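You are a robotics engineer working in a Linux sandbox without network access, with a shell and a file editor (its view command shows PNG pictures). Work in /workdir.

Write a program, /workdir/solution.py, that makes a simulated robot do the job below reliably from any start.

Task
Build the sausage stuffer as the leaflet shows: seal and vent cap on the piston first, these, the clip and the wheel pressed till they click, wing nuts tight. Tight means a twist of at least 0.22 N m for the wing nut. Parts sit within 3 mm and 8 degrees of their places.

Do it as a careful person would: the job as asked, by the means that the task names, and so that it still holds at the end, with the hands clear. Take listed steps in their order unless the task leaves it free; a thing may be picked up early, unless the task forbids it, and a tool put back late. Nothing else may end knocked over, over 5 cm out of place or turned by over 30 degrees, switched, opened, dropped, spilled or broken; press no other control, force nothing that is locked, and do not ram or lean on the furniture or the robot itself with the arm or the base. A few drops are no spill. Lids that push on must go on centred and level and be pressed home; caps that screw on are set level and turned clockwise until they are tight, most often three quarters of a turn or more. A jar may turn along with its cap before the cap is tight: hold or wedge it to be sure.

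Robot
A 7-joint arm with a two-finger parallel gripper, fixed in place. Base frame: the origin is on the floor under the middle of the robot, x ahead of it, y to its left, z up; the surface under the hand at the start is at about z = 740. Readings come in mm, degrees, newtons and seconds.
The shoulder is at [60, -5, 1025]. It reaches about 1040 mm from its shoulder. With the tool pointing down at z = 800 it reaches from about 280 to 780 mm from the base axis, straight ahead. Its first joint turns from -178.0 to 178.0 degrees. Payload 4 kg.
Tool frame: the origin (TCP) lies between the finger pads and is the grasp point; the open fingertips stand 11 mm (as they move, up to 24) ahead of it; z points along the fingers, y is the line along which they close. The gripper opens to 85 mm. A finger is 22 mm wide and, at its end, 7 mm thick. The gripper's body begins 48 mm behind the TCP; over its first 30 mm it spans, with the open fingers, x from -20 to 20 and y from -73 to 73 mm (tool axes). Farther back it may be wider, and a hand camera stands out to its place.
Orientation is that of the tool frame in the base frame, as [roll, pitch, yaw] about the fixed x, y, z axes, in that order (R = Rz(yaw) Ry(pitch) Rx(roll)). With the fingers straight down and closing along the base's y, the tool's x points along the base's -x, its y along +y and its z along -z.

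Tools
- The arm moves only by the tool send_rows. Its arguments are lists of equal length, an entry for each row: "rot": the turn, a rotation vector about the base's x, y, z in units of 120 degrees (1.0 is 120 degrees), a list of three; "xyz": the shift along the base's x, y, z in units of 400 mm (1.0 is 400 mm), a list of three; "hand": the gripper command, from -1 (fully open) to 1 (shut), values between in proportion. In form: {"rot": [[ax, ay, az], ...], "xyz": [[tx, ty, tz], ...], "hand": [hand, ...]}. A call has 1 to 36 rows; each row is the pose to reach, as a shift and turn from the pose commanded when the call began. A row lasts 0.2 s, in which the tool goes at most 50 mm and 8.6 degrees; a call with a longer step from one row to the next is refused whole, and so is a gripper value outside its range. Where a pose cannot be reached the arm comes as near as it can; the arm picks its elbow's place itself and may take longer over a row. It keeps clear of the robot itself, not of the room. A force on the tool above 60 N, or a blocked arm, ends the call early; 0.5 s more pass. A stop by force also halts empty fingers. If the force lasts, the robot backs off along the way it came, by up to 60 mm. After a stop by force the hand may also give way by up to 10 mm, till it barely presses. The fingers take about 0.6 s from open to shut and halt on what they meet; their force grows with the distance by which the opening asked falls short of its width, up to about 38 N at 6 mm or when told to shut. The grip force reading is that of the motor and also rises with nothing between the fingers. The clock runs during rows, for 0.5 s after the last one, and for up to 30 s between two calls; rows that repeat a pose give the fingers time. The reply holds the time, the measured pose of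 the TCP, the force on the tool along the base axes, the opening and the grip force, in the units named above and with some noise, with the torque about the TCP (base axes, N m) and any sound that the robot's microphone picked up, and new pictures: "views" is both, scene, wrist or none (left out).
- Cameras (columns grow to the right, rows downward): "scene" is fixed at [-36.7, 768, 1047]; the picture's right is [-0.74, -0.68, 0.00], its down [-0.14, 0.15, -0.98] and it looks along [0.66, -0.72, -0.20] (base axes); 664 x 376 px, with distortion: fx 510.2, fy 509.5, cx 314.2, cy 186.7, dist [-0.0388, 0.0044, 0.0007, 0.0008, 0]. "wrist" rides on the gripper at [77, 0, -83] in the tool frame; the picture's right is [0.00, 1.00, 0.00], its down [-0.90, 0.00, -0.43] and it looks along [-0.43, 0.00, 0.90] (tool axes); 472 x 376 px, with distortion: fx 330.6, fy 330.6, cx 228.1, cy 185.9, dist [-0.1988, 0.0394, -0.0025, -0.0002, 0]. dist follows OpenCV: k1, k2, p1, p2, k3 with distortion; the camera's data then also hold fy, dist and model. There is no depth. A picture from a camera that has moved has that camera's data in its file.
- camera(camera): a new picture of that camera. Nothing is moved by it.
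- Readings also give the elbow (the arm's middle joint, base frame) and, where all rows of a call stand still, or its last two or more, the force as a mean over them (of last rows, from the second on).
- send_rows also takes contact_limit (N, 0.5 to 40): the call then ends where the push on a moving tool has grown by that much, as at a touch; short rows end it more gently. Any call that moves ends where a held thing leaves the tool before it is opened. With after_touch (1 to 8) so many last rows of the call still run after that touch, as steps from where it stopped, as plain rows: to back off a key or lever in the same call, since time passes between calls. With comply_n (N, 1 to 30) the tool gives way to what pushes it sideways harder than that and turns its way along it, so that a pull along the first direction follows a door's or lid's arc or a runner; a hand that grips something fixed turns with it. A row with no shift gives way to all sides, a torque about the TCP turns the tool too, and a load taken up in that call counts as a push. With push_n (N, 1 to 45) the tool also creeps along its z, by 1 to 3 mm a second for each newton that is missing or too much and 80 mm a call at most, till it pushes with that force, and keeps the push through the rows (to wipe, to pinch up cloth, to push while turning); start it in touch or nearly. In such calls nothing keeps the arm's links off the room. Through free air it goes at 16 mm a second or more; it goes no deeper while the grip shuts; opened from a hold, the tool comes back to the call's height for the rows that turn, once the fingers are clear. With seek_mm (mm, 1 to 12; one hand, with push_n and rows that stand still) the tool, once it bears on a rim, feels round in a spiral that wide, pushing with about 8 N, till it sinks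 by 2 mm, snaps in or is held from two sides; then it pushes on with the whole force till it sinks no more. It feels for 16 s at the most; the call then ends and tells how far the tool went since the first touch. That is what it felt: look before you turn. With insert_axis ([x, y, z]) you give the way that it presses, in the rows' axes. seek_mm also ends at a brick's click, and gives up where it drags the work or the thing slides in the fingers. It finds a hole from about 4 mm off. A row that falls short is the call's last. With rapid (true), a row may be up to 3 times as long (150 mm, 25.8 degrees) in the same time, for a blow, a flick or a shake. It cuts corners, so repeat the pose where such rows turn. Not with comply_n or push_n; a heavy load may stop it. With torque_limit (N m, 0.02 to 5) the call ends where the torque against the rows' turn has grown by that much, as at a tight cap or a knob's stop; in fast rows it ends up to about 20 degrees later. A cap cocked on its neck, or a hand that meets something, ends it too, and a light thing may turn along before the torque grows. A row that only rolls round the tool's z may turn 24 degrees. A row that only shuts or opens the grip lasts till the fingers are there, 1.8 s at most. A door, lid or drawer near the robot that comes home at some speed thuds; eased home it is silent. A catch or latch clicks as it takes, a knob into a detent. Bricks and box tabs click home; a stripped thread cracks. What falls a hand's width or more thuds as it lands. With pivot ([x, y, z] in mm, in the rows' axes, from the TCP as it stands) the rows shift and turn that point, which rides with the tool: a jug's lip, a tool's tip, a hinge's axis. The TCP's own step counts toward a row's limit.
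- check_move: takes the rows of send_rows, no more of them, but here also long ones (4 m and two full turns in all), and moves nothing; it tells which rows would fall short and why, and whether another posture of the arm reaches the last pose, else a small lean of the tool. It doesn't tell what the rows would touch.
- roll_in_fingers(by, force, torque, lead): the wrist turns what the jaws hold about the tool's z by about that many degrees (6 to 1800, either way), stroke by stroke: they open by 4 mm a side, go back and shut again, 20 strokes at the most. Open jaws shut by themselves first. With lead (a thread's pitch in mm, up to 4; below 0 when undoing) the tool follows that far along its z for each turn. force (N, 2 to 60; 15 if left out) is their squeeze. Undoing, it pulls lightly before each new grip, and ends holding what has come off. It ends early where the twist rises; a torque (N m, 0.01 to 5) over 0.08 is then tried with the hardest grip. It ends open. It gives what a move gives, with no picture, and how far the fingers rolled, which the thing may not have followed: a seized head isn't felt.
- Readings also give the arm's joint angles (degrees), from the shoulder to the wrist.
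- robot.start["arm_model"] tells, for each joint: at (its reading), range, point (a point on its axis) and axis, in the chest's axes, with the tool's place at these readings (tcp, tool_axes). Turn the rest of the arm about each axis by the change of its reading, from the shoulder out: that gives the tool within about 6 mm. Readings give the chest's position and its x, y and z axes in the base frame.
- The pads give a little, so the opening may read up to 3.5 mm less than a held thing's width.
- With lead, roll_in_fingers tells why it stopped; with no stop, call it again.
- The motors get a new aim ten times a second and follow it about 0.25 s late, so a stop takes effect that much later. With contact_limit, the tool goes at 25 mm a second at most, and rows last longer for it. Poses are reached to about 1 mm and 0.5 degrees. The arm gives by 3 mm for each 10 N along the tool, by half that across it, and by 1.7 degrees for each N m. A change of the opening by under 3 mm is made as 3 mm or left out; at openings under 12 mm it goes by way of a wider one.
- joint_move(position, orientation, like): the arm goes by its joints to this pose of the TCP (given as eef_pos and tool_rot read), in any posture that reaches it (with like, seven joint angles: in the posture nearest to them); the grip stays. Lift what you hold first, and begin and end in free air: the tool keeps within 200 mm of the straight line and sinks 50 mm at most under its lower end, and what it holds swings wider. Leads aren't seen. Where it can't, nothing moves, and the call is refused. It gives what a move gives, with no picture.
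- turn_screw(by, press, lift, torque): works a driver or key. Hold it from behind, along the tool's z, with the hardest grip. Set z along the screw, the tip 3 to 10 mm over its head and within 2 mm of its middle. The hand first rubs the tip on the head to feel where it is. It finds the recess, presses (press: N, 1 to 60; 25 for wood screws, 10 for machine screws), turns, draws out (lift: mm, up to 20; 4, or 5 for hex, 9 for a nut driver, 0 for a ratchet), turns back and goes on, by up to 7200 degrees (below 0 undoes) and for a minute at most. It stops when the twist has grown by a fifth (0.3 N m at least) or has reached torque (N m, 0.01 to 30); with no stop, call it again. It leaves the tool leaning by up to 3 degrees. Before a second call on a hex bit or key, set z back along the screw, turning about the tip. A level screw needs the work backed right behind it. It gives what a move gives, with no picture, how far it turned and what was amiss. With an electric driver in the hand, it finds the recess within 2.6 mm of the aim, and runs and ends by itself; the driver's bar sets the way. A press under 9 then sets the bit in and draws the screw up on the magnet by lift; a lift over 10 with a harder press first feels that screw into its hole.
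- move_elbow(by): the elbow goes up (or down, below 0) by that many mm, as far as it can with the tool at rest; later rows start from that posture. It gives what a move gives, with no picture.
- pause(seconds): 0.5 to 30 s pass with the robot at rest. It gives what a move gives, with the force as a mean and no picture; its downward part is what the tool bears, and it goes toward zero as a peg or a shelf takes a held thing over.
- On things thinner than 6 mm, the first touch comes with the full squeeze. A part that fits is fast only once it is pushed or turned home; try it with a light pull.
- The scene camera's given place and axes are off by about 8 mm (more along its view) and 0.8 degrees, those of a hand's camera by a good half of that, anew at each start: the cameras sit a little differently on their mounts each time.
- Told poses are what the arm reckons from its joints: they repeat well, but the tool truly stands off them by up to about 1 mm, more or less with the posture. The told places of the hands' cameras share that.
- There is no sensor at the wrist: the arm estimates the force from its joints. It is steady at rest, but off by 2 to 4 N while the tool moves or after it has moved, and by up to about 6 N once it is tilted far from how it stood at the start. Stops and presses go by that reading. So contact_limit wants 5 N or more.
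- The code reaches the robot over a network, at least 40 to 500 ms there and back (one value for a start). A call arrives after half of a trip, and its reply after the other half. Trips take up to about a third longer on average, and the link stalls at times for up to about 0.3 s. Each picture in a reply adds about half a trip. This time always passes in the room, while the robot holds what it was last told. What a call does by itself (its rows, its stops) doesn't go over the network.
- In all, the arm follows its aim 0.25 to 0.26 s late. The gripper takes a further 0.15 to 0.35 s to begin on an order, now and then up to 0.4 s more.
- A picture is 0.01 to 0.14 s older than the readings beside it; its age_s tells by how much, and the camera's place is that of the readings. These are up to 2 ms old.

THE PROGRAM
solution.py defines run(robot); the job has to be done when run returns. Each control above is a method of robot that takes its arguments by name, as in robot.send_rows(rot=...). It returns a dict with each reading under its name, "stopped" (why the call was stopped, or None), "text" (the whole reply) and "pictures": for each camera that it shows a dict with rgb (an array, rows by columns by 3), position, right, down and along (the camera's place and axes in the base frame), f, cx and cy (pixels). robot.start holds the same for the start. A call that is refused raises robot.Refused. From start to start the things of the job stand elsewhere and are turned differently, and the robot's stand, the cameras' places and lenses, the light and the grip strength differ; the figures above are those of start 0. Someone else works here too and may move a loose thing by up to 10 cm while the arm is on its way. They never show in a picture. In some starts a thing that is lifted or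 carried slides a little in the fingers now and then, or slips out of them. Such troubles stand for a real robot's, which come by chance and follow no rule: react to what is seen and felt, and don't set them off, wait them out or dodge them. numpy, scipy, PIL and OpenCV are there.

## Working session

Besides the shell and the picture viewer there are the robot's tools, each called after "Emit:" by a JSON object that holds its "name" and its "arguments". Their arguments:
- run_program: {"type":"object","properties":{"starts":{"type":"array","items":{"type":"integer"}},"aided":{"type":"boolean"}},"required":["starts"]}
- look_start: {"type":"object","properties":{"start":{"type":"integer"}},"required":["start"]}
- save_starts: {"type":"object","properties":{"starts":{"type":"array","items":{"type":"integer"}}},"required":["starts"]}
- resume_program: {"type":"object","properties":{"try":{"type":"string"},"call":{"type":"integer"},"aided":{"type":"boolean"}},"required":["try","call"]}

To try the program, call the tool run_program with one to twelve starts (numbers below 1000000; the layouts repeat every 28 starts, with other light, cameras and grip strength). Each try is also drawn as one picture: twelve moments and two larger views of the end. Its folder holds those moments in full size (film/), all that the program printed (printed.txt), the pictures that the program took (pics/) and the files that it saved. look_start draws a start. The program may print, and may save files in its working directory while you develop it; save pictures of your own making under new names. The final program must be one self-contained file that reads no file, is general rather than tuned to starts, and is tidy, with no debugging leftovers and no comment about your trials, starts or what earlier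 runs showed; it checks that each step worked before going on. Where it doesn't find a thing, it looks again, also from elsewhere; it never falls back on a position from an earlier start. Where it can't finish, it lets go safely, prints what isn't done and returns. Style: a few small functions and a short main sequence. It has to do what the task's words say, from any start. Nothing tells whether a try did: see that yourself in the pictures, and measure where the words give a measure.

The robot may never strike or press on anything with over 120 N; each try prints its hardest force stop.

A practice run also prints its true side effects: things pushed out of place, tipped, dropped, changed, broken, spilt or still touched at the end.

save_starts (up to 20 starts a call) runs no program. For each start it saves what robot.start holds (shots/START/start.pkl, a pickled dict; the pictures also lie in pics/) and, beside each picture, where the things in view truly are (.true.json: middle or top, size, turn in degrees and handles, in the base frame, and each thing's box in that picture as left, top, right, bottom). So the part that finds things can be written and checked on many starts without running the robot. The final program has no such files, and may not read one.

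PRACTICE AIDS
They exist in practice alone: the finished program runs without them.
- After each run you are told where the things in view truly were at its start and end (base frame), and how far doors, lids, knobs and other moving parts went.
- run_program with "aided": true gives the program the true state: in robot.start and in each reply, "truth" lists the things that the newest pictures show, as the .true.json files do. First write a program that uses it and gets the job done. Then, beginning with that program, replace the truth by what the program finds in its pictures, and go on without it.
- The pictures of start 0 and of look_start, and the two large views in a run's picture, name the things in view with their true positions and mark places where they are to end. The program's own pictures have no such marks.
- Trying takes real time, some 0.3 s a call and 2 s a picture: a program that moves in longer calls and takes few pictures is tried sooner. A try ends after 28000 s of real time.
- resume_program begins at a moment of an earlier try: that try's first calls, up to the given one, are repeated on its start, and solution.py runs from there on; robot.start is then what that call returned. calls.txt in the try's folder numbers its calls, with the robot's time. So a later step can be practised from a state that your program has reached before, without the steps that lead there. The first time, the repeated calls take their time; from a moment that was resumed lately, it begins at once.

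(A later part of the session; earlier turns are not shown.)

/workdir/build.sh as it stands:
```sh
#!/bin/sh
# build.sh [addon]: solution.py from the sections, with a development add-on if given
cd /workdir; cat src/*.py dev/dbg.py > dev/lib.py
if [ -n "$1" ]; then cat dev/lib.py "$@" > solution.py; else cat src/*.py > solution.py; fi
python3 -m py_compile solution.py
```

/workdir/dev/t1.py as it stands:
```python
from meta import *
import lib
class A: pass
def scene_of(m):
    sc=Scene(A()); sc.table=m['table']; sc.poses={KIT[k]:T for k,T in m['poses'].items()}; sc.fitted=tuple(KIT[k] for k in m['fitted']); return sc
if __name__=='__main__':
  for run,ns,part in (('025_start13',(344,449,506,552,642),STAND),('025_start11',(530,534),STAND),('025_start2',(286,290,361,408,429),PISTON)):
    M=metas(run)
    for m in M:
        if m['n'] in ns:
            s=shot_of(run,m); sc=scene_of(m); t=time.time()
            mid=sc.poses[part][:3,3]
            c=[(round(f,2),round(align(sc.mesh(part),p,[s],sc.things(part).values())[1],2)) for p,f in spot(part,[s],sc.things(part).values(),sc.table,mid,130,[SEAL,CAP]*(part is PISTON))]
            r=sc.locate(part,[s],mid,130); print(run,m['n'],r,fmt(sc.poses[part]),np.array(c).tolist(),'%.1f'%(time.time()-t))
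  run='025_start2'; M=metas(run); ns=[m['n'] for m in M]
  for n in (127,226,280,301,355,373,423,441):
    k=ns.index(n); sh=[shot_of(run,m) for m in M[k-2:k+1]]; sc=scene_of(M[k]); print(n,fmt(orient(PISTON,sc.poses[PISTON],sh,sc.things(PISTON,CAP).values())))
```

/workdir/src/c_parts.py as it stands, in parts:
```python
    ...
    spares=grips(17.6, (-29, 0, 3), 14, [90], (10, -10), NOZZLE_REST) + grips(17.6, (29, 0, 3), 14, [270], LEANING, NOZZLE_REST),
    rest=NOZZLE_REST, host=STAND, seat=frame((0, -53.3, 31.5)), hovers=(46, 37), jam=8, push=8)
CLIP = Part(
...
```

```bash
cd /workdir; cat src/g_scene.py src/h_fitter.py src/i_main.py
```

```text
# ---------------------------------------------------------------- keeping track of the parts

FAN = [(460, -15), (460, 10), (460, 35), (460, 58), (700, 50), (700, 33), (700, 16), (700, -1), (700, -18)]
STAND_VIEWS = [(290, 90, 20), (290, 0, 0), (250, 0, 55), (250, -60, 45), (290, -90, 20)]
SEEN = 0.35                              # the least match at which a part counts as seen
VIVID = SEAL, CAP, CLIP, WHEEL           # the parts whose colour sets them off from what they sit on


class Scene:
    """What the hand camera has shown of the table."""

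    def __init__(self, arm):
        self.arm, self.mount, self.table = arm, np.eye(4), None
        self.clutter = np.full(CELLS, TABLE, np.float32)
        self.poses, self.fitted = {}, ()                     # of the loose parts; the parts that sit on their hosts
        self.upset = set()                                   # the parts that may have fallen over

    def mesh(self, part):
        return joined(part, self.fitted)

    def things(self, *left_out):
        return {part: (self.mesh(part), pose) for part, pose in self.poses.items() if part not in left_out}

    def room(self, *left_out, fixed=()):
        return Room(self.clutter, self.things(*left_out), set(KIT) - {STAND, *fixed})

    def middle(self, part):
        return np.minimum(put(self.poses[part], part.mesh.bounds.mean(0)), (np.inf, np.inf, TABLE + 25))

    def fall(self, part):
        """How the part has fallen over, if it has."""
        return next((fall for fall in FALLS if fall.part is part and fall.rest[2, :3] @ self.poses[part][2, :3] > 0.99), None)

    def hemmed(self, part, stand):
        """Tells whether the hand could not get at the part once the stuffer, at that pose, is built up to it."""
        room = Room(self.clutter, {STAND: (joined(STAND, tuple(KIT[1:KIT.index(part)])), stand)}, ())
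        return np.isinf(room.gripping(part, self.poses[part], [*part.grips, *part.spares]).min())

    def shoot(self):
        shot = Shot(self.arm.picture(), self.arm.pose, self.arm.gap)
        shot.camera = shot.camera @ self.mount
        return shot

    def look(self, target, distance, yaw, tilt):
        self.arm.rise()
        self.arm.grip(OPEN)
        self.arm.travel(viewpoint(self.room(), target, distance, yaw, tilt))
        return self.shoot()

    def sweep(self, offset):
        """Pictures from high above, all over the table."""
        self.arm.rise()
        self.arm.grip(OPEN)
        shots = []
        for radius, angle in FAN:
            below = frame((*SHOULDER[:2], TABLE), (0, 0, angle + offset)) @ frame((radius, 0, 0))
            self.arm.travel(below @ hand(0, 25) @ frame(-LENS - LENS_AXIS * 430))
            shots.append(self.shoot())
        return shots

    def adjust(self, shots):
        """Corrects the camera's place, in these and all later pictures, by what they show of the stand."""
        self.poses[STAND], error, match = calibrate(self.poses[STAND], shots)
        if match < 0.4:
            raise Trouble('the stand is not seen clearly')
        self.mount = self.mount @ error
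        for shot in shots:
            shot.camera = shot.camera @ error

    def begin(self, attempt):
        """Finds the stand, sets the camera right by it, and finds the other parts."""
        shots = self.sweep(4 * attempt)
        self.table, self.poses = table_colour(shots), {}
        self.poses[STAND] = max((calibrate(pose, shots) for pose, _ in spot(STAND, STAND.rest, shots, [], self.table)),
                                key=lambda found: found[2])[0]
        self.adjust(shots)
        self.survey(shots)
        self.adjust(shots + [self.look(put(self.poses[STAND], (0, -10, 60)), *view) for view in STAND_VIEWS])

    def survey(self, shots):
        """Finds the loose parts anew, and what else is on the table."""
        self.poses = {STAND: self.poses[STAND]}
        for part in BARREL, PISTON, CROSSHEAD, SEAL, WHEEL, NOZZLE, CLIP, CAP, *NUTS:
            if part not in self.fitted:
                self.locate(part, shots, self.poses[STAND][:3, 3], 520)
        self.clutter = chart(shots, self.things().values(), self.table)

    def locate(self, part, shots, middle, radius):
        """Searches the pictures for the part, around the middle; tells whether it is there."""
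        others, found = self.things(part).values(), []
        for rest in [part.rest] + [fall.rest for fall in FALLS if fall.part is part and part in self.upset]:
            for pose, fill in spot(part, rest, shots, others, self.table, middle, radius):
                if fill > 0.4:
                    pose, match = align(self.mesh(part), pose, shots, others)
                    found += [(fill / 3 + match if part in self.upset else fill + match, pose)] * bool(match > SEEN and fill + match > 0.9)
        if found:
            self.poses[part] = max(found, key=lambda entry: entry[0])[1]
        return bool(found)

    def refine(self, part, shots, spread=SLIDING):
        pose, match = align(self.mesh(part), self.poses[part], shots, self.things(part).values(), spread)
        if match < SEEN:
            raise Trouble(f'the {part.name} is not where it was')
        self.poses[part] = pose

    def aim(self, part, shot):
        """Corrects the pose of the part's host by a close picture, paying no heed to what towers over the seat."""
        host, top = part.host, part.seat[2, 3] + part.hovers[0] + 20
        mesh = joined(host, tuple(other for other in self.fitted if put(other.seat, other.mesh.bounds)[:, 2].max() < top))
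        pose, match = align(mesh, self.poses[host], [shot], self.things(host).values(), (3, 3, 0, 0, 0, 0.5))
        if match < 0.25:
            raise Trouble(f'the {host.name} is not where it was')
        self.poses[host] = pose

    def glimpse(self, part):
        """A close picture of the part, if it is still at or near its last known place."""
        for distance in (400 if part is STAND else 230, 400) * (part in self.poses):
            shot = self.look(self.middle(part), distance, 0, 30)
            if self.locate(part, [shot], self.middle(part), 130):
                return shot

    def find(self, part):
        """Takes a close look at the part, searching the table for it if need be."""
        if not (shot := self.glimpse(part)):
            self.upset.add(part)
            self.survey(self.sweep(np.random.uniform(-8, 8)))
            if not (shot := self.glimpse(part)):
                raise Trouble(f'the {part.name} is nowhere to be seen')
        if part in self.upset:
            middle = self.middle(part)
            self.locate(part, [shot] + [self.look(middle, 220, yaw, 55) for yaw in (-45, 45)], middle, 130)
        if self.fall(part):
            return
        middle = put(self.poses[part], (0, 0, 8))
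        if part is CAP:
            yaw = (heading(*self.poses[part][:, 2]) - heading(*middle - SHOULDER) + 90) % 180 - 90
            self.refine(part, shots := [shot] + [self.look(middle, 170, yaw, tilt) for tilt in (-15, 65)])
            ends = self.poses[part], self.poses[part] @ frame((0, 0, 16), (180, 0, 0))
            self.poses[part] = max(ends, key=lambda pose: hollow(pose, shots))
        elif part.marks:
            self.refine(part, shots := [shot] + [self.look(middle, 250, 0, tilt) for tilt in (-10, 60)])
            self.poses[part] = orient(part, self.poses[part], shots, self.things(part).values())
            self.refine(part, shots, (2, 2, 0, 0, 0, 2))

    def confirm(self, part, seat):
        """Tells whether the part is seen on that seat: from where the hand is, or else from elsewhere."""
        self.fitted = tuple(other for other in self.fitted if other is not part)
        loose = dict(self.poses)
        self.poses[part] = pose = up(self.poses[part.host], part.short) @ seat
        for view in (None, (230, 0, 40), (230, 50, 15)):
            shot = self.look(put(pose, part.mesh.corners.mean(0)), *view) if view else self.shoot()
            others = self.things(part).values()
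            found, match = align(self.mesh(part), pose, [shot], others, (1, 1, 5, 1, 1, 5))
            fill = shot.fill(shot.coloured(part.colour, self.table), part.mesh, found, others)
            if match > 0.3 and fill > 0.4 if part in VIVID else match > 0.48:
                self.fitted += (part,)
                del self.poses[part]
                return True
        self.poses = loose
# ---------------------------------------------------------------- handling the parts

NUDGES = [(0, 0), (0, 0), (0.7, 0), (-0.7, 0), (0, 0.7), (0, -0.7), (1.5, 0), (-1.5, 0), (0, 1.5), (0, -1.5)]
TIGHT = 0.45                             # N m: what the task asks for, and a margin for the noise of the reading


class Fitter:
    """Carries the parts to their seats and fastens them."""

    def __init__(self, robot):
        self.arm = Arm(robot)
        self.scene = Scene(self.arm)
        self.part = self.held = self.origin = None           # the part in hand, its pose there, and where it was taken
        self.seats, self.clicked = {}, set()                 # the seats that parts were brought to; the parts that clicked
        self.nudges = {part: cycle(NUDGES) for part in KIT}

    def take(self, part, grip):
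        """Shuts the fingers on the part, and returns its pose in the tool frame."""
        arm, scene = self.arm, self.scene
        arm.rise()
        arm.grip(grip.width + SLACK)
        arm.travel(up(scene.poses[part] @ grip.pose, 50))
        scene.refine(part, [scene.shoot()], (20, 20, 0, 0, 0, 1 if part.marks else 10))
        goal = scene.poses[part] @ grip.pose
        arm.move(up(goal, 12), contact_limit=12)
        arm.settle(goal, contact_limit=10)
        arm.grip(grip.width - 8)
        if abs(arm.gap - grip.width) > 3.5:
            raise Trouble(f'the fingers missed the {part.name}')
        return twist(change(frame(), inv(arm.pose) @ goal) * (1, 0, 1, 0, 1, 0)) @ inv(grip.pose)

    def pick(self, part, grip):
        self.held = self.take(part, grip)
        self.part, self.origin = part, self.scene.poses[part]
        self.arm.load = put(self.held, part.mesh.bounds)

    def sight(self):
        """Checks whether the part has slid in the fingers, and returns the picture."""
        shot, mesh = self.scene.shoot(), self.scene.mesh(self.part)
        pose, match = align(mesh, shot.tool @ self.held, [shot], [], SLIPPING, shot.tool)
        points, pixels, _ = shot.edges(mesh, shot.tool @ self.held, [])
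        slid = norm(shot.pixels(points, pose) - pixels, axis=1).mean() > 2.5
        if match < (0.45 if slid else 0.25):
            raise Trouble(f'the {self.part.name} has shifted in the fingers')
        self.held = moved(self.held, change(self.held, inv(shot.tool) @ pose) * (slid, 1, slid, slid, slid, slid))
        if self.part is BARREL:
            self.held = self.held @ inv(pose) @ orient(BARREL, pose, [shot], [], (0, *np.arange(-10, 10.1, 0.5)), least=3)
        self.scene.poses[self.part] = shot.tool @ self.held
        return shot

    def release(self):
        self.part = self.arm.load = None
        self.arm.grip(self.arm.gap + 10)
        self.arm.move(up(self.arm.pose, 50))

    def set_down(self, pose):
        self.arm.travel(up(pose @ inv(self.held), 14))
        self.arm.lower(17)
        self.arm.shift((0, 0, 0.7, 0, 0, 0))
        self.scene.poses[self.part] = pose
        self.release()

    def recover(self):
        """Puts back what the hand holds, or notes where it fell, and gets clear."""
        if self.arm.load is not None:
            part = self.part
            self.set_down(self.origin)
            self.seats.pop(part, None)
        elif self.part:
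            self.scene.poses[self.part] = frame((*self.arm.pose[:2, 3], TABLE)) @ self.part.rest
            self.scene.upset.add(self.part)
            self.part = None
        else:
            self.arm.grip(self.arm.gap + 10)
        self.arm.rise()

    def shelve(self, part, use=None, waiting=()):
        """Moves the part to a free place, lying so that use(room, pose) is low; or else what keeps the hand from it."""
        room, rest, grips = self.scene.room(part, fixed=waiting), part.rest, [*part.grips, *part.spares]
        if fall := self.scene.fall(part):
            if room.gripping(part, self.scene.poses[part], fall.turns).min() < BLOCKED:
                rest, grips, use = fall.onto, fall.turns, lambda room, pose: 0
            else:
                rest, grips, use = fall.rest, fall.holds, lambda room, pose: room.gripping(part, pose, fall.turns).min()
        costs = room.gripping(part, self.scene.poses[part], grips)
        if costs.min() >= BLOCKED:
            grip = cheapest(grips, costs, f'the {part.name} cannot be gripped')
            return self.clear(room.hits(reach_of(self.scene.poses[part] @ grip.pose, grip.width + SLACK)), *waiting, part)
        grips, costs = zip(*((grip, cost) for grip, cost in zip(grips, costs) if cost < BLOCKED))
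        use = use or (lambda room, pose: room.gripping(part, pose, part.grips).min())
        options = []
        for point in islice(room.spots(part, rest, put(within_reach(self.scene.poses[STAND]), (0, -25, 0))), 10):
            for pose in (frame(point, (0, 0, yaw)) @ rest for yaw in ROUND):
                if (later := use(room, pose)) < BLOCKED:
                    totals = 2 * later + room.gripping(part, pose, grips) + costs
                    options += [(totals.min(), pose, grips[totals.argmin()])] * bool(totals.min() < BLOCKED)
            if any(option[0] < 5 for option in options):
                break
        _, pose, grip = cheapest(options, [option[0] for option in options], f'there is no place for the {part.name}')
        self.pick(part, grip)
        self.set_down(pose)

    def clear(self, blockers, *waiting):
        """Moves the first of these parts out of the way."""
        self.scene.find(blockers[0])
        self.shelve(blockers[0], waiting=waiting)

    def right(self, part):
        """Finds the part and, if it has fallen over, turns it back."""
        for _ in range(7):
            self.scene.find(part)
            if not self.scene.fall(part):
                return
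            self.shelve(part)
        raise Trouble(f'the {part.name} keeps lying the wrong way')

    def draw_stand(self, attempt):
        """Slides the stand toward the robot if the hand cannot work straight down on it, and makes room around it."""
        scene = self.scene
        if attempt:
            scene.find(STAND)
        for _ in range(10):
            start, room = scene.poses[STAND], scene.room(STAND)
            step = change(start, end := within_reach(start))
            if hemmed := [part for part in scene.things(STAND) if scene.hemmed(part, end)]:
                self.clear(hemmed)
                continue
            if norm(step) < 1:
                return
            costs = scene.room().gripping(STAND, start, STAND.grips) + room.gripping(STAND, end, STAND.grips)
            grip = cheapest(STAND.grips, costs, 'the stand cannot be gripped')
            body = np.vstack([STAND.mesh.surface(3), reach_of(grip.pose, grip.width + SLACK)])
            swept = np.vstack([put(moved(start, step * share), body) for share in np.linspace(0, 1 + 10 / norm(step), 8)])
            if blockers := [part for part in room.hits(swept) if part]:
                self.clear(blockers)
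                continue
            self.take(STAND, grip)
            self.arm.move(moved(self.arm.pose, step), pace=5)
            self.release()
            scene.poses[STAND] = end
            scene.find(STAND)
        raise Trouble('there is still no room to work')

    def fetch(self, part):
        """Picks the part up with a grip that can seat it, making room first if need be; returns its seat."""
        scene, host = self.scene, part.host
        for _ in range(7):
            if host is not STAND:
                self.right(host)
            self.right(part)
            room = scene.room(part, fixed=[host])
            seating = room.seating(part, scene.poses[host])
            costs = seating + room.gripping(part, scene.poses[part], part.grips)
            if costs.min() < BLOCKED:
                way, grip = np.unravel_index(costs.argmin(), costs.shape)
                self.pick(part, part.grips[grip])
                return seats(part)[way]
            if seating.min() < BLOCKED:
                self.shelve(part, lambda room, pose: (seating + room.gripping(part, pose, part.grips)).min())
            elif host is not STAND:
                self.shelve(host, lambda room, pose: room.seating(SEAL, pose).min() + room.seating(CAP, pose).min())
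            else:
                seat, grip = cheapest(list(product(seats(part), part.grips)), seating.ravel(), 'its seat is out of reach')
                self.clear(room.hits(reach_of(up(scene.poses[host], part.short) @ seat @ grip.pose, grip.width + 10)))
        raise Trouble('there is no room to take it')

    def insert(self, part, seat):
        """Lines the held part up over its seat and lowers it in; returns the force reading in free air."""
        arm, scene = self.arm, self.scene

        def goal(height, nudge=(0, 0)):
            return scene.poses[part.host] @ frame((*nudge, height)) @ seat @ inv(self.held)
        arm.travel(goal(part.hovers[0]))
        self.seats[part] = seat
        for attempt, nudge in zip(range(8), self.nudges[part]):
            for height in part.hovers[-1 if attempt else 0:]:
                arm.move(goal(height))
                scene.aim(part, self.sight())
            arm.settle(goal(height, nudge), self.held[:3, 3])
            free = arm.force
            arm.lower(height - part.short + 5)
            arm.bear(8 if part.feels else 3, free)
            if part.feels and change(goal(0), arm.pose)[2] > part.jam:
                arm.feel()
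            if change(goal(0), arm.pose)[2] < part.jam:
                return free
            arm.move(up(arm.pose, 8))
        raise Trouble('it does not go in')

    def fit(self, part):
        """Brings the part to its seat and lets go of it there."""
        arm = self.arm
        self.seats.pop(part, None)
        seat, clicks = self.fetch(part), arm.clicks
        free = self.insert(part, seat)
        arm.load = None
        if part.push and arm.clicks == clicks:
            arm.bear(part.push, free)
        if part.short:
            arm.move(up(arm.pose, 1.5))
        else:
            arm.bear(1, free)
        self.release()
        if arm.clicks > clicks:
            self.clicked.add(part)

    def tamp(self, part):
        """Presses on the seated part with the fingertips until it clicks."""
        arm, scene, host = self.arm, self.scene, part.host
        press = cheapest(part.tamps, scene.room(fixed=KIT).tamping(part, scene.poses[host]), 'there is no room to press it')

        def goal(height):
            return up(scene.poses[host] @ part.seat @ press.pose, height)
        arm.rise()
        arm.grip(press.width)
        arm.travel(goal(35))
        scene.aim(part, scene.shoot())
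        arm.settle(goal(9))
        free, clicks = arm.force, arm.clicks
        arm.lower(13)
        arm.bear(34, free)
        arm.move(goal(35))
        if arm.clicks == clicks:
            raise Trouble('it has not clicked')
        self.clicked.add(part)

    def tighten(self, nut):
        """Turns the nut down its stud, half a turn at a stroke, until it is tight."""
        arm, scene, grip = self.arm, self.scene, nut.grips[0]
        arm.grip(46)
        arm.travel(up(scene.poses[STAND] @ self.seats[nut] @ grip.pose, 40))
        scene.aim(nut, scene.shoot())
        hold, snug = up(scene.poses[STAND] @ self.seats[nut] @ grip.pose, 1), False
        arm.move(hold)
        for _ in range(24):
            arm.turn(-180 * ((160 - arm.angles[6]) // 180), 20)
            arm.move(hold @ spin(heading(*(inv(hold) @ arm.pose)[:, 0])))
            free = arm.torque
            arm.grip(grip.width - 8)
            if arm.gap < grip.width - 4:
                raise Trouble('the fingers missed it')
            if snug and arm.wring(free + TIGHT):
                arm.grip(46)
                return arm.move(up(arm.pose, 50))
            snug = arm.turn(min(180, arm.angles[6] + 160), 8, torque_limit=TIGHT)
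            hold[:2, 3] = (hold[:2, 3] + arm.pose[:2, 3]) / 2        # the stud is midway between a stroke's ends
            arm.grip(46)
        raise Trouble('it does not get tight')

    def mount(self, part, attempt):
        """Seats the part, unless it already sits there, and fastens it."""
        if attempt:
            self.right(part.host)
        if not (part in self.seats and self.scene.confirm(part, self.seats[part])):
            self.fit(part)
            if not self.scene.confirm(part, self.seats[part]):
                raise Trouble('it is not on its seat')
        if part.tamps and part not in self.clicked:
            self.tamp(part)
        if part in NUTS:
            self.tighten(part)


# ---------------------------------------------------------------- the job

def persist(fitter, name, step):
    """Tries a step a few times, getting clear after each failure; tells whether it worked."""
    for attempt in range(8):
        try:
            if attempt:
                fitter.recover()
            step(attempt)
            return True
        except (Trouble, fitter.arm.robot.Refused) as trouble:
            print(f'Trying to {name}: {trouble}.')
    return False


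def run(robot):
    fitter = Fitter(robot)
    steps = [(f'fit the {part.name}', partial(fitter.mount, part)) for part in KIT[1:]]
    steps.insert(2, ('bring the stand within reach', fitter.draw_stand))
    steps.insert(0, ('find the parts', fitter.scene.begin))
    while steps and persist(fitter, *steps[0]):
        del steps[0]
    persist(fitter, 'get clear', lambda attempt: fitter.recover())
    print('Not done: ' + ', '.join(name for name, _ in steps) + '.' if steps else 'The sausage stuffer is built.')
```

```bash
cd /workdir; cat dev/log.py dev/tip.py dev/dbg.py dev/t3.py dev/show.sh; ls runs | tail -5
```

```text
# ======== logging add-on
LOG=open('log.txt','w'); CTX=dict(depth=0,arm=None,fitter=None,n=0,truth=None,meta=[],loud=False,locating=0)
def log(*a):
    print('%4d %6.0f'%(CTX['n'],CTX['arm'].reply['t'] if CTX['arm'] else 0),' '*CTX['depth']+' '.join(map(str,a)),file=LOG,flush=True)
def brief(a):
    if isinstance(a,Part): return a.name+(str(NUTS.index(a)) if a in NUTS else '')
    if isinstance(a,np.ndarray) and a.shape==(4,4): return fmt(a)
    if isinstance(a,Grip): return 'grip(%.0f)'%a.width
    if isinstance(a,(int,float,bool,np.floating,np.bool_)): return '%.4g'%a
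    if isinstance(a,np.ndarray) and a.size<7: return vec(a)
    return ''
def trace(cls,name,loud=False,result=False):
    f=getattr(cls,name)
    def g(self,*a,**k):
        if cls is Fitter: CTX['fitter']=self
        log(name,*map(brief,a)); CTX['depth']+=1; was=CTX['loud']; CTX['loud']=loud or was; t=time.process_time()
        try:
            r=f(self,*a,**k)
            if result: log('->',brief(r))
            return r
        except Trouble as e:
            if not getattr(e,'told',0): log('TROUBLE',e); e.told=1
            raise
        finally: CTX['depth']-=1; CTX['loud']=was
    setattr(cls,name,g)
for n in 'right take pick set_down recover shelve clear draw_stand fetch insert fit tamp tighten mount release'.split(): trace(Fitter,n)
for n in 'begin sweep find'.split(): trace(Scene,n)
trace(Scene,'confirm',result=True)
trace(Arm,'bear',True); trace(Arm,'lower',True); trace(Arm,'turn',True); trace(Arm,'wring',True); trace(Arm,'feel',True)
_note=Arm.note
def note(self,o):
    CTX['arm']=self
    try: return _note(self,o)
    finally:
        if CTX['loud'] or o['stopped'] or o.get('heard'): log('.',fmt(self.pose),'F',vec(self.force),'Tz %.2f'%o['ft_torque'][2],'gap',o['finger_gap'],o.get('heard',''),(o['stopped'] or '')[:50],o['text'].split('first touch')[-1][:30].replace('\n',' ') if CTX.get('text') else '')
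Arm.note=note
class Enough(Exception): pass
class Counted:
    def __init__(self,robot): self.r=robot; self.start=robot.start; self.Refused=robot.Refused
    def __getattr__(self,name):
        def f(**k):
            CTX['n']+=1
            if CTX['n']>LIMIT: raise Enough
            try: o=getattr(self.r,name)(**k)
            except self.Refused as e: log('REFUSED',name,e,k if name=='joint_move' else '',vec(CTX['arm'].angles)); raise
            if name=='camera': CTX['truth']=o.get('truth')
            return o
        return f
def versus(part,pose):
    if not part: return ''
    c=[t for t in CTX['truth'] or [] if t['name']==TRUE_NAME[part.name]]
    if not c: return ''
    b=part.mesh.bounds.mean(0); m=put(pose,b); t=min(c,key=lambda t:norm(m-t['centre']))
    return 'est-true %s yaw %.0f/%.0f tilt %s'%(vec(m-t['centre']),heading(*pose[:,0]),t['yaw'],t['tilt'])
def owner(mesh):
    sc=CTX['fitter'].scene if CTX['fitter'] else None
    return next((p for p in KIT if p.mesh.solids[0] is mesh.solids[0]),None)
_align=align
def align(mesh,pose,shots,others,*a,**k):
    new,m=_align(mesh,pose,shots,others,*a,**k); p=owner(mesh); CTX['last']=new
    if not CTX['locating']:
        log('align',brief(p),'d',vec(change(pose,new)),'m %.2f'%m,fmt(new),versus(p,new))
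        snap(shots,mesh,new,others,p)
    else: CTX['cands'].append('%.2f+%.2f'%(CTX['fill'],m))
    return new,m
def snap(shots,mesh,new,others,p):
    sc=CTX['fitter'].scene
    if len(shots)<4: cv2.imwrite('v%04d_%s.jpg'%(CTX['n'],brief(p).replace(' ','')),np.hstack([overlay(s,[(mesh,new)],others) for s in shots]),[cv2.IMWRITE_JPEG_QUALITY,88])
_spot=spot
def spot(*a):
    for pose,fill in _spot(*a):
        CTX['fill']=fill
        if fill<=.4 and CTX['locating']: CTX['cands'].append('%.2f'%fill)
        yield pose,fill
_locate=Scene.locate
def locate(self,part,shots,*a):
    CTX['locating']=1; CTX['cands']=[]; old=self.poses.get(part)
    r=_locate(self,part,shots,*a); CTX['locating']=0
    log('locate',brief(part),' '.join(CTX['cands']),*([fmt(self.poses[part]),versus(part,self.poses[part]) if len(shots)==1 else ''] if r else ['NOT FOUND']))
    if r: snap(shots,self.mesh(part),self.poses[part],self.things(part).values(),part)
    return r
Scene.locate=locate
_sight=Fitter.sight
def sight(self):
    old=self.held; s=_sight(self); p,u,_=s.edges(self.scene.mesh(self.part),s.tool@old,[])
    log('SIGHT',brief(self.part),'px %.1f'%norm(s.pixels(p,CTX['last'])-u,axis=1).mean(),'old',versus(self.part,s.tool@old),'fit',versus(self.part,s.tool@self.held)); return s
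Fitter.sight=sight
_insert=Fitter.insert
def insert(self,part,seat):
    r=_insert(self,part,seat); log('IN',brief(part),vec(change(self.scene.poses[part.host]@seat@inv(self.held),self.arm.pose))); return r
Fitter.insert=insert
_feel=Arm.feel
def feel(self):
    CTX['text']=1
    try: return _feel(self)
    finally: CTX['text']=0
Arm.feel=feel
_hollow=hollow
def hollow(pose,shots):
    r=_hollow(pose,shots); log('hollow %.2f'%r,fmt(pose)); return r
_cal=calibrate
def calibrate(pose,shots):
    r=_cal(pose,shots); log('calibrate',fmt(r[0]),vec(change(np.eye(4),r[1])),'m %.2f'%r[2]); return r
_shoot=Scene.shoot
def shoot(self):
    s=_shoot(self); f=CTX['fitter']
    CTX['meta'].append(dict(n=CTX['n'],pic={k:v for k,v in s.picture.items() if k!='rgb'},tool=s.tool,gap=self.arm.gap,mount=self.mount,table=self.table,truth=CTX['truth'],
        poses={KIT.index(p):T for p,T in self.poses.items()},upset=[KIT.index(p) for p in self.upset],fitted=[KIT.index(p) for p in self.fitted],held=f.held,part=KIT.index(f.part) if f.part else None))
    pickle.dump(CTX['meta'],open('meta.pkl','wb'))
    return s
Scene.shoot=shoot
_init=Fitter.__init__
def init(self,robot):
    CTX['fitter']=self; _init(self,robot)
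    if STATE:
        sc=self.scene; S=pickle.loads(zlib.decompress(base64.b64decode(STATE))); CTX['n']=CTX['from']=S['n']
        sc.mount,sc.table,sc.clutter=S['mount'],S['table'],np.float32(S['clutter']).repeat(2,0).repeat(2,1); sc.poses={KIT[k]:T for k,T in S['poses'].items()}
        sc.fitted=tuple(KIT[k] for k in S['fitted']); self.seats={KIT[k]:T for k,T in S['seats'].items()}; self.clicked={KIT[k] for k in S['clicked']}; self.arm.opening=S['opening']; CTX['skip']=S['step']
Fitter.__init__=init
_persist=persist
def persist(fitter,name,step):
    sc=fitter.scene; CTX['step']=CTX.get('step',-1)+1
    if CTX['step']<CTX.get('skip',0): return True
    pickle.dump(dict(step=CTX['step'],n=CTX['n'],mount=sc.mount,table=sc.table,clutter=np.uint16(sc.clutter[::2,::2]),poses={KIT.index(p):T for p,T in sc.poses.items()},fitted=[KIT.index(p) for p in sc.fitted],
        seats={KIT.index(p):T for p,T in fitter.seats.items()},clicked=[KIT.index(p) for p in fitter.clicked],opening=fitter.arm.opening),open('state_%04d.pkl'%CTX['n'],'wb'))
    log('=====',name,'cpu %.0f'%time.process_time())
    return _persist(fitter,name,step)
import zlib,base64,warnings; warnings.filterwarnings('ignore',message='Gimbal')
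LIMIT=2500; STATE=None; _run=run
def run(robot):
    try: _run(Counted(robot))
    except Enough: print('cut at the call limit')
    log('end cpu %.0f'%time.process_time())


# ======== lay parts over, then let the program right them
def lay(f,part,gs,angle):
    sc=f.scene; sc.find(part); room=sc.room(part); costs=room.gripping(part,sc.poses[part],gs); best=(np.inf,)
    for g,c in zip(gs,costs):
        if c>=BLOCKED: continue
        for sgn in (1,-1):
            R=twist(np.r_[0,0,0,sgn*angle*(sc.poses[part]@g.pose)[:3,1]])@sc.poses[part]; R[:3,3]=0
            q=put(R,sc.mesh(part).corners); R=frame(-q.min(0)-np.ptp(q,axis=0)*(.5,.5,0))@R
            for pt in islice(room.spots(part,R,sc.poses[STAND][:3,3]),2):
                for y in RNG.permutation(ROUND)[:8]:
                    P=frame(pt,(0,0,y))@R; t=room.gripping(part,P,[g])[0]+c
                    if t<min(best[0],BLOCKED): best=(t,g,P)
    if len(best)<2: raise Trouble('cannot lay')
    f.pick(part,best[1]); f.set_down(best[2]); sc.upset.add(part)
def tilt_of(f,part):
    T=f.arm.robot.camera(camera='wrist')['truth']; c=[t for t in T if t['name']==TRUE_NAME[part.name]]
    if not c: return 'unseen'
    t=min(c,key=lambda t:norm(f.scene.poses[part][:2,3]-t['centre'][:2])); return 'tilt %s z %s'%(t['tilt'],t['centre'][2])
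def around(part,gs,yaws): return [Grip(spin(y)@g.pose,g.width,0) for g in gs for y in yaws]
def F(part,k=0): return [x for x in FALLS if x.part is part][k]
def run(robot):
    global RNG
    RNG=np.random.default_rng(int(robot.start['eef_pos'][0]*10+robot.start['truth'][0]['centre'][1]))
    f=Fitter(Counted(robot)); sc=f.scene; sc.begin(0)
    W=range(0,360,36)
    plans=dict(nut=(NUTS[0],[(grips(35.8,(-10,0,2),14,(90,270),[45])+grips(35.8,(10,0,2),14,(90,270),[-45]),85)]),
      clip=(CLIP,[(around(CLIP,F(CLIP).turns,(0,180)),90)]),
      clip2=(CLIP,[(around(CLIP,F(CLIP).turns,(0,180)),90),(F(CLIP,1).turns,90)]),
      wheel=(WHEEL,[(grips(57.5,(0,0,10),12,W,[60]),104)]),
      wheel37=(WHEEL,[(grips(57.5,(0,0,10),12,W,[20]),38)]),
      piston=(PISTON,[(around(PISTON,F(PISTON).turns,range(0,360,45)),101)]),
      barrel=(BARREL,[(around(BARREL,F(BARREL).turns,range(0,360,45)),90)]),
      nozzle=(NOZZLE,[(F(NOZZLE).turns,98)]),
      cap=(CAP,[(CAP.grips,90)]),
      cross=(CROSSHEAD,[(around(CROSSHEAD,F(CROSSHEAD).turns,(0,180)),60)]),
      cross2=(CROSSHEAD,[(grips(27.6,(0,0,3),11,(0,180),[60]),104)]))
    names=list(plans); k=int(RNG.integers(2))
    for name in WHICH or names:
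        part,steps=plans[name]; log('=====',name)
        try:
            for gs,a in steps: lay(f,part,gs,a)
            before=tilt_of(f,part); n=CTX['n']
            for attempt in range(3):
                try:
                    if attempt: f.recover()
                    f.right(part); break
                except Trouble as e: print('  ',name,e)
            print(name,'from call',n,before,'->',tilt_of(f,part),'in',CTX['n']-n,'calls')
        except (Trouble,robot.Refused) as e:
            print(name,'not laid:',e); f.recover()
WHICH=None


# ======== development helpers
import pickle, time, json, sys
TRUE_NAME={'stand':'stuffer stand','piston':'stuffer piston','seal':'piston seal','vent cap':'vent cap','barrel':'stuffer barrel','nozzle':'stuffing nozzle','clip':'nozzle clip','crosshead':'stuffer crosshead','wing nut':'wing nut','wheel':'hand wheel'}
def true_poses(T):
    out={}
    for p in KIT:
        c=[t for t in T if t['name']==TRUE_NAME[p.name]]
        if p in NUTS: c=sorted(c,key=lambda t:t['centre'][1])[NUTS.index(p):]
        if not c: continue
        t=c[0]; off={'stand':9,'barrel':5.5,'nozzle':33.7}.get(p.name,0)
        out[p]=frame((*t['centre'][:2],TABLE),(0,0,t['yaw']))@frame((0,off,0))@p.rest
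    return out
def true_clutter(T):
    H=np.full(CELLS,TABLE,np.float32)
    for t in T:
        if t['name']=='stuffer stand':
            x,y=(np.array(t['centre'][:2])-CORNER).astype(int); H[x+150:x+300,y-215:y+215]=1005
        elif t['name'] not in TRUE_NAME.values() and t['name']!='leaflet':
            x,y=(np.array(t['centre'][:2])-CORNER).astype(int); r=int(max(t['size'][:2])/2); H[x-r:x+r,max(0,y-r):max(0,y+r)]=t['foot_top_z'][1]
    return H
def fmt(T): return '[%.1f %.1f %.1f | %.1f %.1f %.1f]'%(*T[:3,3],*Rotation.from_matrix(T[:3,:3]).as_euler('xyz',degrees=True))
def vec(v,n=1): return '('+' '.join('%.*f'%(n,x) for x in v)+')'
def overlay(shot,things,others=(),scale=2):
    im=(255*(shot.picture['rgb'][:,:,::-1]/255.)**.75).astype(np.uint8); im=cv2.resize(im,None,fx=scale,fy=scale,interpolation=cv2.INTER_CUBIC)
    things=list(things)
    for k,(m,T) in enumerate(things):
        for u in shot.edges(m,T,list(others))[1]: cv2.circle(im,tuple(np.round((u+.5)*scale-.5).astype(int)),0,(255,255,0),2 if scale>2 else 1)
    return im
def tile(ims,cols,f='/workdir/tmp/a.png'):
    H=max(i.shape[0] for i in ims);W=max(i.shape[1] for i in ims)
    ims=[np.pad(i,((0,H-i.shape[0]+2),(0,W-i.shape[1]+2),(0,0))) for i in ims]
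    while len(ims)%cols: ims.append(np.zeros_like(ims[0]))
    cv2.imwrite(f,np.vstack([np.hstack(ims[i:i+cols]) for i in range(0,len(ims),cols)]))
from t1 import *
import re
POSTS=Mesh(*STAND.mesh.solids[2:6],*STAND.mesh.solids[7:10])
out=[];ims=[]
for run in sorted(os.path.basename(d) for d in glob.glob('/workdir/runs/02[79]_*')+glob.glob('/workdir/runs/03[23]_*')):
    M={m['n']:m for m in metas(run)}; L=open('/workdir/runs/%s/log.txt'%run).read().split('\n')
    last=None
    for i,l in enumerate(L):
        if 'SIGHT nozzle' in l: last=int(l[:4])
        if ' lower ' in l and last:
            stop=L[i+1]; 
            if ' . [' not in stop: last=None; continue
            v=[float(x) for x in stop.split('[')[1].split(']')[0].replace('|','').split()]; tool=frame(v[:3],v[3:])
            m=M[last]; last=None; s=shot_of(run,m); sc=scene_of(m)
            p,mm=align(NOZZLE.mesh,s.tool@m['held'],[s],[],SLIPPING,s.tool); held=inv(s.tool)@p
            st,m1=align(sc.mesh(STAND),sc.poses[STAND],[s],[(NOZZLE.mesh,p)],(3,3,0,0,0,.5))
            st2,m2=align(POSTS,st,[s],[(NOZZLE.mesh,p)],(.9,.9,0,0,0,.1),st@NOZZLE.seat)
            r=inv(st@NOZZLE.seat)@tool@held; r2=inv(st2@NOZZLE.seat)@tool@held
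            b=put(r,(0,0,-15.5)); b2=put(r2,(0,0,-15.5)); hit=r[2,3]>8
            t=[t for t in m['truth'] if t['name']=='stuffing nozzle'][0]
            out.append((hit,'%s %-11s %4d z %4.1f  x %4.1f y %4.1f | local x %4.1f y %4.1f m %.2f| rot %s m %.2f tilt %d'%('HIT ' if hit else 'in  ',run[1:],m['n'],r[2,3],*b[:2],*b2[:2],m2,vec(change(np.eye(4),r)[3:]),mm,t['tilt'])))
for h,l in sorted(out): print(l)
#!/bin/sh
# show.sh run from to [width]: the log between two call numbers, shortened
awk -v a=$2 -v b=$3 '$1>=a && $1<=b' /workdir/runs/$1/log.txt | sed 's/\(locate [a-z ]*[0-9]* [^ ]*\) [0-9.+ ]*/\1 /; s/  */ /g; s/stopped in row/STOP/; s/: the force on the tool changed.*//; s/est-true/e/g' | cut -c1-${4:-165}
033_start9
034_start17
035_start17
036_start17
037_start26
```

```bash
cd /workdir/dev; export OMP_NUM_THREADS=1 OPENBLAS_NUM_THREADS=1; cd ..; ./build.sh dev/log.py; cd dev; time python3 t3.py 2>&1 | tail -70
```

```text
in   27_start13   451 z  0.7  x -0.5 y  0.9 | local x -0.4 y  0.9 m 0.57| rot (0.9 -0.1 0.3) m 0.69 tilt 0
in   27_start3    295 z -0.2  x  0.1 y -0.1 | local x -0.4 y -0.3 m 0.56| rot (0.8 0.2 -0.1) m 0.76 tilt 0
in   27_start7    366 z  0.0  x -1.2 y  0.4 | local x -1.1 y  0.3 m 0.57| rot (1.4 0.4 0.5) m 0.77 tilt 0
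in   27_start8    352 z -0.3  x -0.3 y  0.9 | local x -0.7 y  0.8 m 0.62| rot (1.4 0.4 -0.1) m 0.74 tilt 1
in   29_start12   390 z  0.5  x  0.1 y  1.0 | local x  0.1 y  1.0 m 0.58| rot (0.8 0.2 -0.1) m 0.75 tilt 0
in   29_start14   323 z -0.1  x -1.1 y -0.1 | local x -1.1 y -0.2 m 0.56| rot (0.2 -0.1 -0.0) m 0.70 tilt 0
in   29_start16   394 z  0.5  x  0.3 y  0.4 | local x  0.4 y  0.3 m 0.56| rot (0.9 -0.1 -0.1) m 0.72 tilt 0
in   29_start17   310 z -0.0  x -0.5 y  0.4 | local x -0.1 y  0.6 m 0.53| rot (0.2 0.0 -0.5) m 0.67 tilt 0
in   29_start18   349 z  0.7  x  0.3 y  1.1 | local x  0.2 y  0.9 m 0.56| rot (1.2 0.1 -0.2) m 0.79 tilt 0
in   29_start19   493 z -0.3  x  0.4 y -0.4 | local x  0.6 y  0.2 m 0.52| rot (0.4 -0.1 -0.8) m 0.72 tilt 1
in   29_start20   341 z  0.6  x  1.0 y  1.1 | local x  0.2 y  1.0 m 0.55| rot (0.9 -0.0 0.5) m 0.75 tilt 1
in   29_start21   430 z  0.2  x -0.7 y  0.7 | local x -0.5 y  0.5 m 0.56| rot (0.3 -0.2 0.1) m 0.67 tilt 0
in   29_start22   403 z  0.2  x -1.0 y  0.4 | local x -0.5 y  0.2 m 0.37| rot (-0.2 -0.2 0.0) m 0.74 tilt 6
in   29_start5    417 z  0.5  x  0.2 y  0.6 | local x  0.2 y  0.6 m 0.46| rot (1.2 -0.2 -0.2) m 0.64 tilt 0
in   29_start6    351 z  0.6  x  0.1 y  0.8 | local x -0.7 y  0.7 m 0.55| rot (1.0 -0.0 -0.3) m 0.73 tilt 0
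in   29_start9    420 z  0.9  x -0.0 y  1.2 | local x  0.2 y  1.0 m 0.60| rot (1.2 0.0 -0.1) m 0.66 tilt 0
in   32_start12   379 z  0.5  x -0.4 y  0.9 | local x -0.2 y  1.0 m 0.59| rot (1.1 0.1 -0.2) m 0.72 tilt 1
in   33_start17   330 z  0.5  x -0.4 y  1.3 | local x -0.3 y  1.4 m 0.50| rot (1.5 -0.0 -0.2) m 0.66 tilt 0
in   33_start18   438 z  0.5  x  1.1 y -0.2 | local x  0.3 y -0.3 m 0.55| rot (0.2 -0.1 0.2) m 0.74 tilt 5
in   33_start19   558 z  0.8  x  0.3 y  1.1 | local x -0.5 y  1.0 m 0.62| rot (0.6 0.2 0.2) m 0.69 tilt 0
in   33_start20   469 z  0.6  x -1.0 y  0.5 | local x -0.7 y  0.3 m 0.58| rot (1.0 -0.0 -0.2) m 0.70 tilt 1
in   33_start21   543 z  0.6  x -0.1 y  1.0 | local x -0.3 y  1.0 m 0.56| rot (0.5 -0.1 -0.3) m 0.72 tilt 0
in   33_start22   389 z -0.3  x  1.1 y -0.3 | local x  0.2 y -0.6 m 0.58| rot (-0.0 -0.0 0.6) m 0.72 tilt 6
in   33_start23   378 z  0.6  x  0.2 y  0.8 | local x  0.1 y  0.7 m 0.56| rot (0.9 0.1 -0.0) m 0.76 tilt 1
in   33_start24   442 z -0.3  x -0.3 y  0.5 | local x -0.2 y  0.5 m 0.49| rot (0.1 0.1 -0.1) m 0.81 tilt 10
in   33_start26   365 z  0.7  x -1.0 y  0.9 | local x -0.7 y  0.3 m 0.60| rot (1.1 -0.0 -0.1) m 0.70 tilt 1
in   33_start5    315 z  1.1  x  0.4 y  1.1 | local x  0.4 y  1.4 m 0.54| rot (1.9 -0.2 0.0) m 0.68 tilt 0
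in   33_start9    476 z  0.3  x -0.6 y  0.3 | local x -0.6 y  0.0 m 0.50| rot (-0.2 -0.2 0.2) m 0.72 tilt 10
HIT  27_start10   341 z 34.9  x  0.9 y  1.0 | local x  1.0 y  0.9 m 0.53| rot (0.9 0.0 -1.2) m 0.64 tilt 0
HIT  27_start10   351 z 34.8  x  0.8 y  1.8 | local x  0.7 y  1.7 m 0.54| rot (1.4 -0.6 -0.7) m 0.63 tilt 1
HIT  27_start15   365 z 29.0  x -0.9 y  0.3 | local x -1.1 y -0.0 m 0.63| rot (1.1 -0.1 0.6) m 0.73 tilt 0
HIT  27_start2    348 z 33.6  x -1.1 y  1.7 | local x -1.3 y  1.5 m 0.58| rot (0.7 -0.1 0.5) m 0.73 tilt 0
HIT  27_start2    393 z 33.8  x -0.3 y -0.3 | local x -0.5 y -0.5 m 0.57| rot (0.6 -0.1 0.2) m 0.73 tilt 0
HIT  27_start6    354 z 34.6  x -0.6 y  0.7 | local x -1.2 y  0.7 m 0.51| rot (0.9 0.4 0.1) m 0.74 tilt 0
HIT  27_start6    401 z 32.6  x -1.5 y  0.4 | local x -2.2 y  0.5 m 0.51| rot (0.6 0.4 0.4) m 0.68 tilt 1
HIT  27_start6    444 z 34.7  x -1.0 y  0.3 | local x -1.7 y  0.1 m 0.53| rot (1.1 0.2 0.3) m 0.75 tilt 0
HIT  27_start6    490 z 34.5  x -1.7 y  0.9 | local x -2.2 y  0.6 m 0.58| rot (1.1 0.4 0.4) m 0.68 tilt 0
HIT  27_start6    534 z 31.7  x -1.2 y  0.1 | local x -1.5 y -0.6 m 0.45| rot (0.9 0.6 0.2) m 0.74 tilt 0
HIT  29_start19   430 z 33.8  x -2.3 y  0.3 | local x -2.2 y  0.4 m 0.64| rot (-0.2 0.8 0.9) m 0.73 tilt 1
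HIT  29_start19   440 z 15.1  x -0.5 y -4.1 | local x -0.2 y -3.8 m 0.54| rot (-0.5 -0.0 -0.5) m 0.37 tilt 15
HIT  29_start19   478 z 33.9  x -2.1 y  0.1 | local x -1.9 y  0.7 m 0.62| rot (0.3 0.5 0.3) m 0.72 tilt 1
HIT  29_start19   486 z 34.1  x -2.0 y -0.6 | local x -2.0 y -0.5 m 0.59| rot (0.5 0.4 1.0) m 0.75 tilt 1
HIT  29_start22   331 z 27.7  x -0.8 y  1.0 | local x -0.6 y  0.6 m 0.57| rot (0.6 -0.1 -0.5) m 0.75 tilt 0
HIT  29_start22   338 z  9.8  x -0.4 y  0.1 | local x -0.2 y  0.1 m 0.18| rot (0.1 0.1 -0.0) m 0.38 tilt 20
HIT  29_start22   374 z 33.3  x  0.8 y  0.5 | local x  0.9 y  0.2 m 0.61| rot (0.7 -0.2 0.1) m 0.77 tilt 0
HIT  29_start22   386 z 29.5  x  0.2 y  0.8 | local x  0.3 y  0.6 m 0.56| rot (2.3 0.0 0.3) m 0.73 tilt 2
HIT  29_start22   395 z 33.0  x  0.9 y -0.4 | local x  0.9 y -0.7 m 0.55| rot (-0.1 -0.2 -0.0) m 0.80 tilt 11
HIT  33_start18   363 z 33.6  x -0.0 y -0.0 | local x -0.9 y  0.0 m 0.60| rot (1.2 0.4 -0.0) m 0.75 tilt 0
HIT  33_start18   380 z 32.7  x  0.5 y -0.0 | local x -0.4 y -0.3 m 0.56| rot (-0.2 0.3 -0.0) m 0.76 tilt 7
HIT  33_start18   389 z 22.7  x  0.8 y -1.0 | local x  0.7 y -1.5 m 0.33| rot (0.0 0.0 -0.1) m 0.53 tilt 9
HIT  33_start18   429 z 33.4  x -0.0 y  1.2 | local x -0.8 y  1.2 m 0.63| rot (0.5 0.6 -0.1) m 0.77 tilt 1
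HIT  33_start20   386 z 27.9  x  0.0 y  1.0 | local x  0.1 y  0.8 m 0.50| rot (0.7 -0.2 -0.5) m 0.69 tilt 0
HIT  33_start20   459 z 34.5  x  0.3 y  0.9 | local x  0.5 y  0.8 m 0.52| rot (0.3 -0.2 -0.4) m 0.74 tilt 0
HIT  33_start21   424 z 32.5  x  0.8 y  1.2 | local x  0.7 y  0.9 m 0.58| rot (0.2 -0.6 0.2) m 0.72 tilt 0
HIT  33_start21   433 z 33.2  x  0.9 y  0.9 | local x  0.8 y  0.8 m 0.53| rot (0.0 0.0 -0.0) m 0.64 tilt 8
HIT  33_start21   445 z 12.8  x  0.8 y  1.0 | local x  0.3 y  0.7 m 0.36| rot (2.2 -0.6 0.1) m 0.60 tilt 5
HIT  33_start21   454 z 31.8  x  0.2 y  0.9 | local x -0.3 y  0.6 m 0.36| rot (2.0 -0.2 0.3) m 0.61 tilt 5
HIT  33_start21   465 z 30.5  x  0.5 y -0.8 | local x  0.1 y -1.0 m 0.31| rot (0.0 -0.3 0.1) m 0.57 tilt 7
HIT  33_start21   474 z 30.0  x  1.1 y -1.2 | local x  0.5 y -1.4 m 0.28| rot (-0.4 0.5 -0.0) m 0.53 tilt 8
HIT  33_start21   481 z 23.6  x -0.9 y  0.4 | local x -1.1 y  0.3 m 0.21| rot (0.3 -0.3 -0.2) m 0.47 tilt 12
HIT  33_start21   490 z 32.8  x  0.1 y  1.6 | local x -0.1 y  1.7 m 0.24| rot (1.1 -0.0 -0.4) m 0.31 tilt 10
HIT  33_start21   532 z 29.4  x -0.3 y -0.9 | local x -0.5 y -0.9 m 0.60| rot (0.5 0.0 -0.2) m 0.77 tilt 0
HIT  33_start22   373 z 32.1  x  1.3 y  0.9 | local x  0.4 y  0.6 m 0.52| rot (1.7 -0.0 -0.3) m 0.67 tilt 3
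HIT  33_start24   436 z 28.6  x -0.6 y  0.8 | local x -0.4 y  0.9 m 0.57| rot (0.3 0.1 -0.3) m 0.74 tilt 0
HIT  33_start9    463 z 29.8  x -0.3 y  1.5 | local x -0.3 y  1.5 m 0.51| rot (1.1 -0.1 0.1) m 0.73 tilt 1
real	0m18.959s
user	0m17.296s
sys	0m2.092s
```

```bash
cd /workdir; sed -i 's/seat=frame((0, -53.3, 31.5))/seat=frame((0, -53.7, 31.5))/' src/c_parts.py; ./build.sh dev/log.py; grep -n "53.7" solution.py; cp -r src old/src_038
```

```text
433:    rest=NOZZLE_REST, host=STAND, seat=frame((0, -53.7, 31.5)), hovers=(46, 37), jam=8, push=8)
```

Emit:
{"name": "run_program", "arguments": {"starts": [27], "aided": true}}

```text
start 27: the program ran to its end; ended at 1786 s after 794 calls; force stops 0; side effects: none; picture: runs/038_start27/film.png
truly, at the start (base frame, mm): stuffer stand middle [612.0, 355.0, 824.0], turned -99.0 degrees; stuffer barrel middle [660.0, 596.0, 797.0], turned -72.0 degrees; stuffing nozzle middle [438.0, 424.0, 751.0], turned -68.0 degrees; stuffer piston middle [434.0, 281.0, 822.0], turned -147.0 degrees; stuffer crosshead middle [442.0, 119.0, 751.0], turned 120.0 degrees; nozzle clip middle [443.0, 605.0, 748.0], turned -110.0 degrees; piston seal middle [492.0, 540.0, 745.0], turned -42.0 degrees; vent cap middle [584.0, 94.0, 746.0], turned -16.0 degrees; wing nut middle [400.0, 509.0, 750.0], turned 56.0 degrees; wing nut middle [361.0, 437.0, 750.0], turned -59.0 degrees; hand wheel middle [678.0, 123.0, 752.0], turned -102.0 degrees
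truly, at the end (base frame, mm): stuffer stand middle [573.0, 332.0, 824.0], turned -98.0 degrees; stuffer barrel middle [577.0, 333.0, 811.0], turned -98.0 degrees; stuffing nozzle middle [496.0, 343.0, 771.0], turned -98.0 degrees; stuffer piston middle [581.0, 332.0, 841.0], turned -99.0 degrees; stuffer crosshead middle [582.0, 332.0, 893.0], turned -98.0 degrees; nozzle clip middle [527.0, 339.0, 788.0], turned -98.0 degrees; piston seal middle [581.0, 332.0, 773.0], turned 39.0 degrees; vent cap middle [578.0, 313.0, 787.0], turned -95.0 degrees; wing nut middle [574.0, 270.0, 906.0], turned 91.0 degrees; wing nut middle [590.0, 393.0, 906.0], turned -90.0 degrees; hand wheel middle [581.0, 332.0, 924.0], turned -165.0 degrees; leaflet middle [853.0, 339.0, 873.0], turned -89.0 degrees
The sausage stuffer is built.
```

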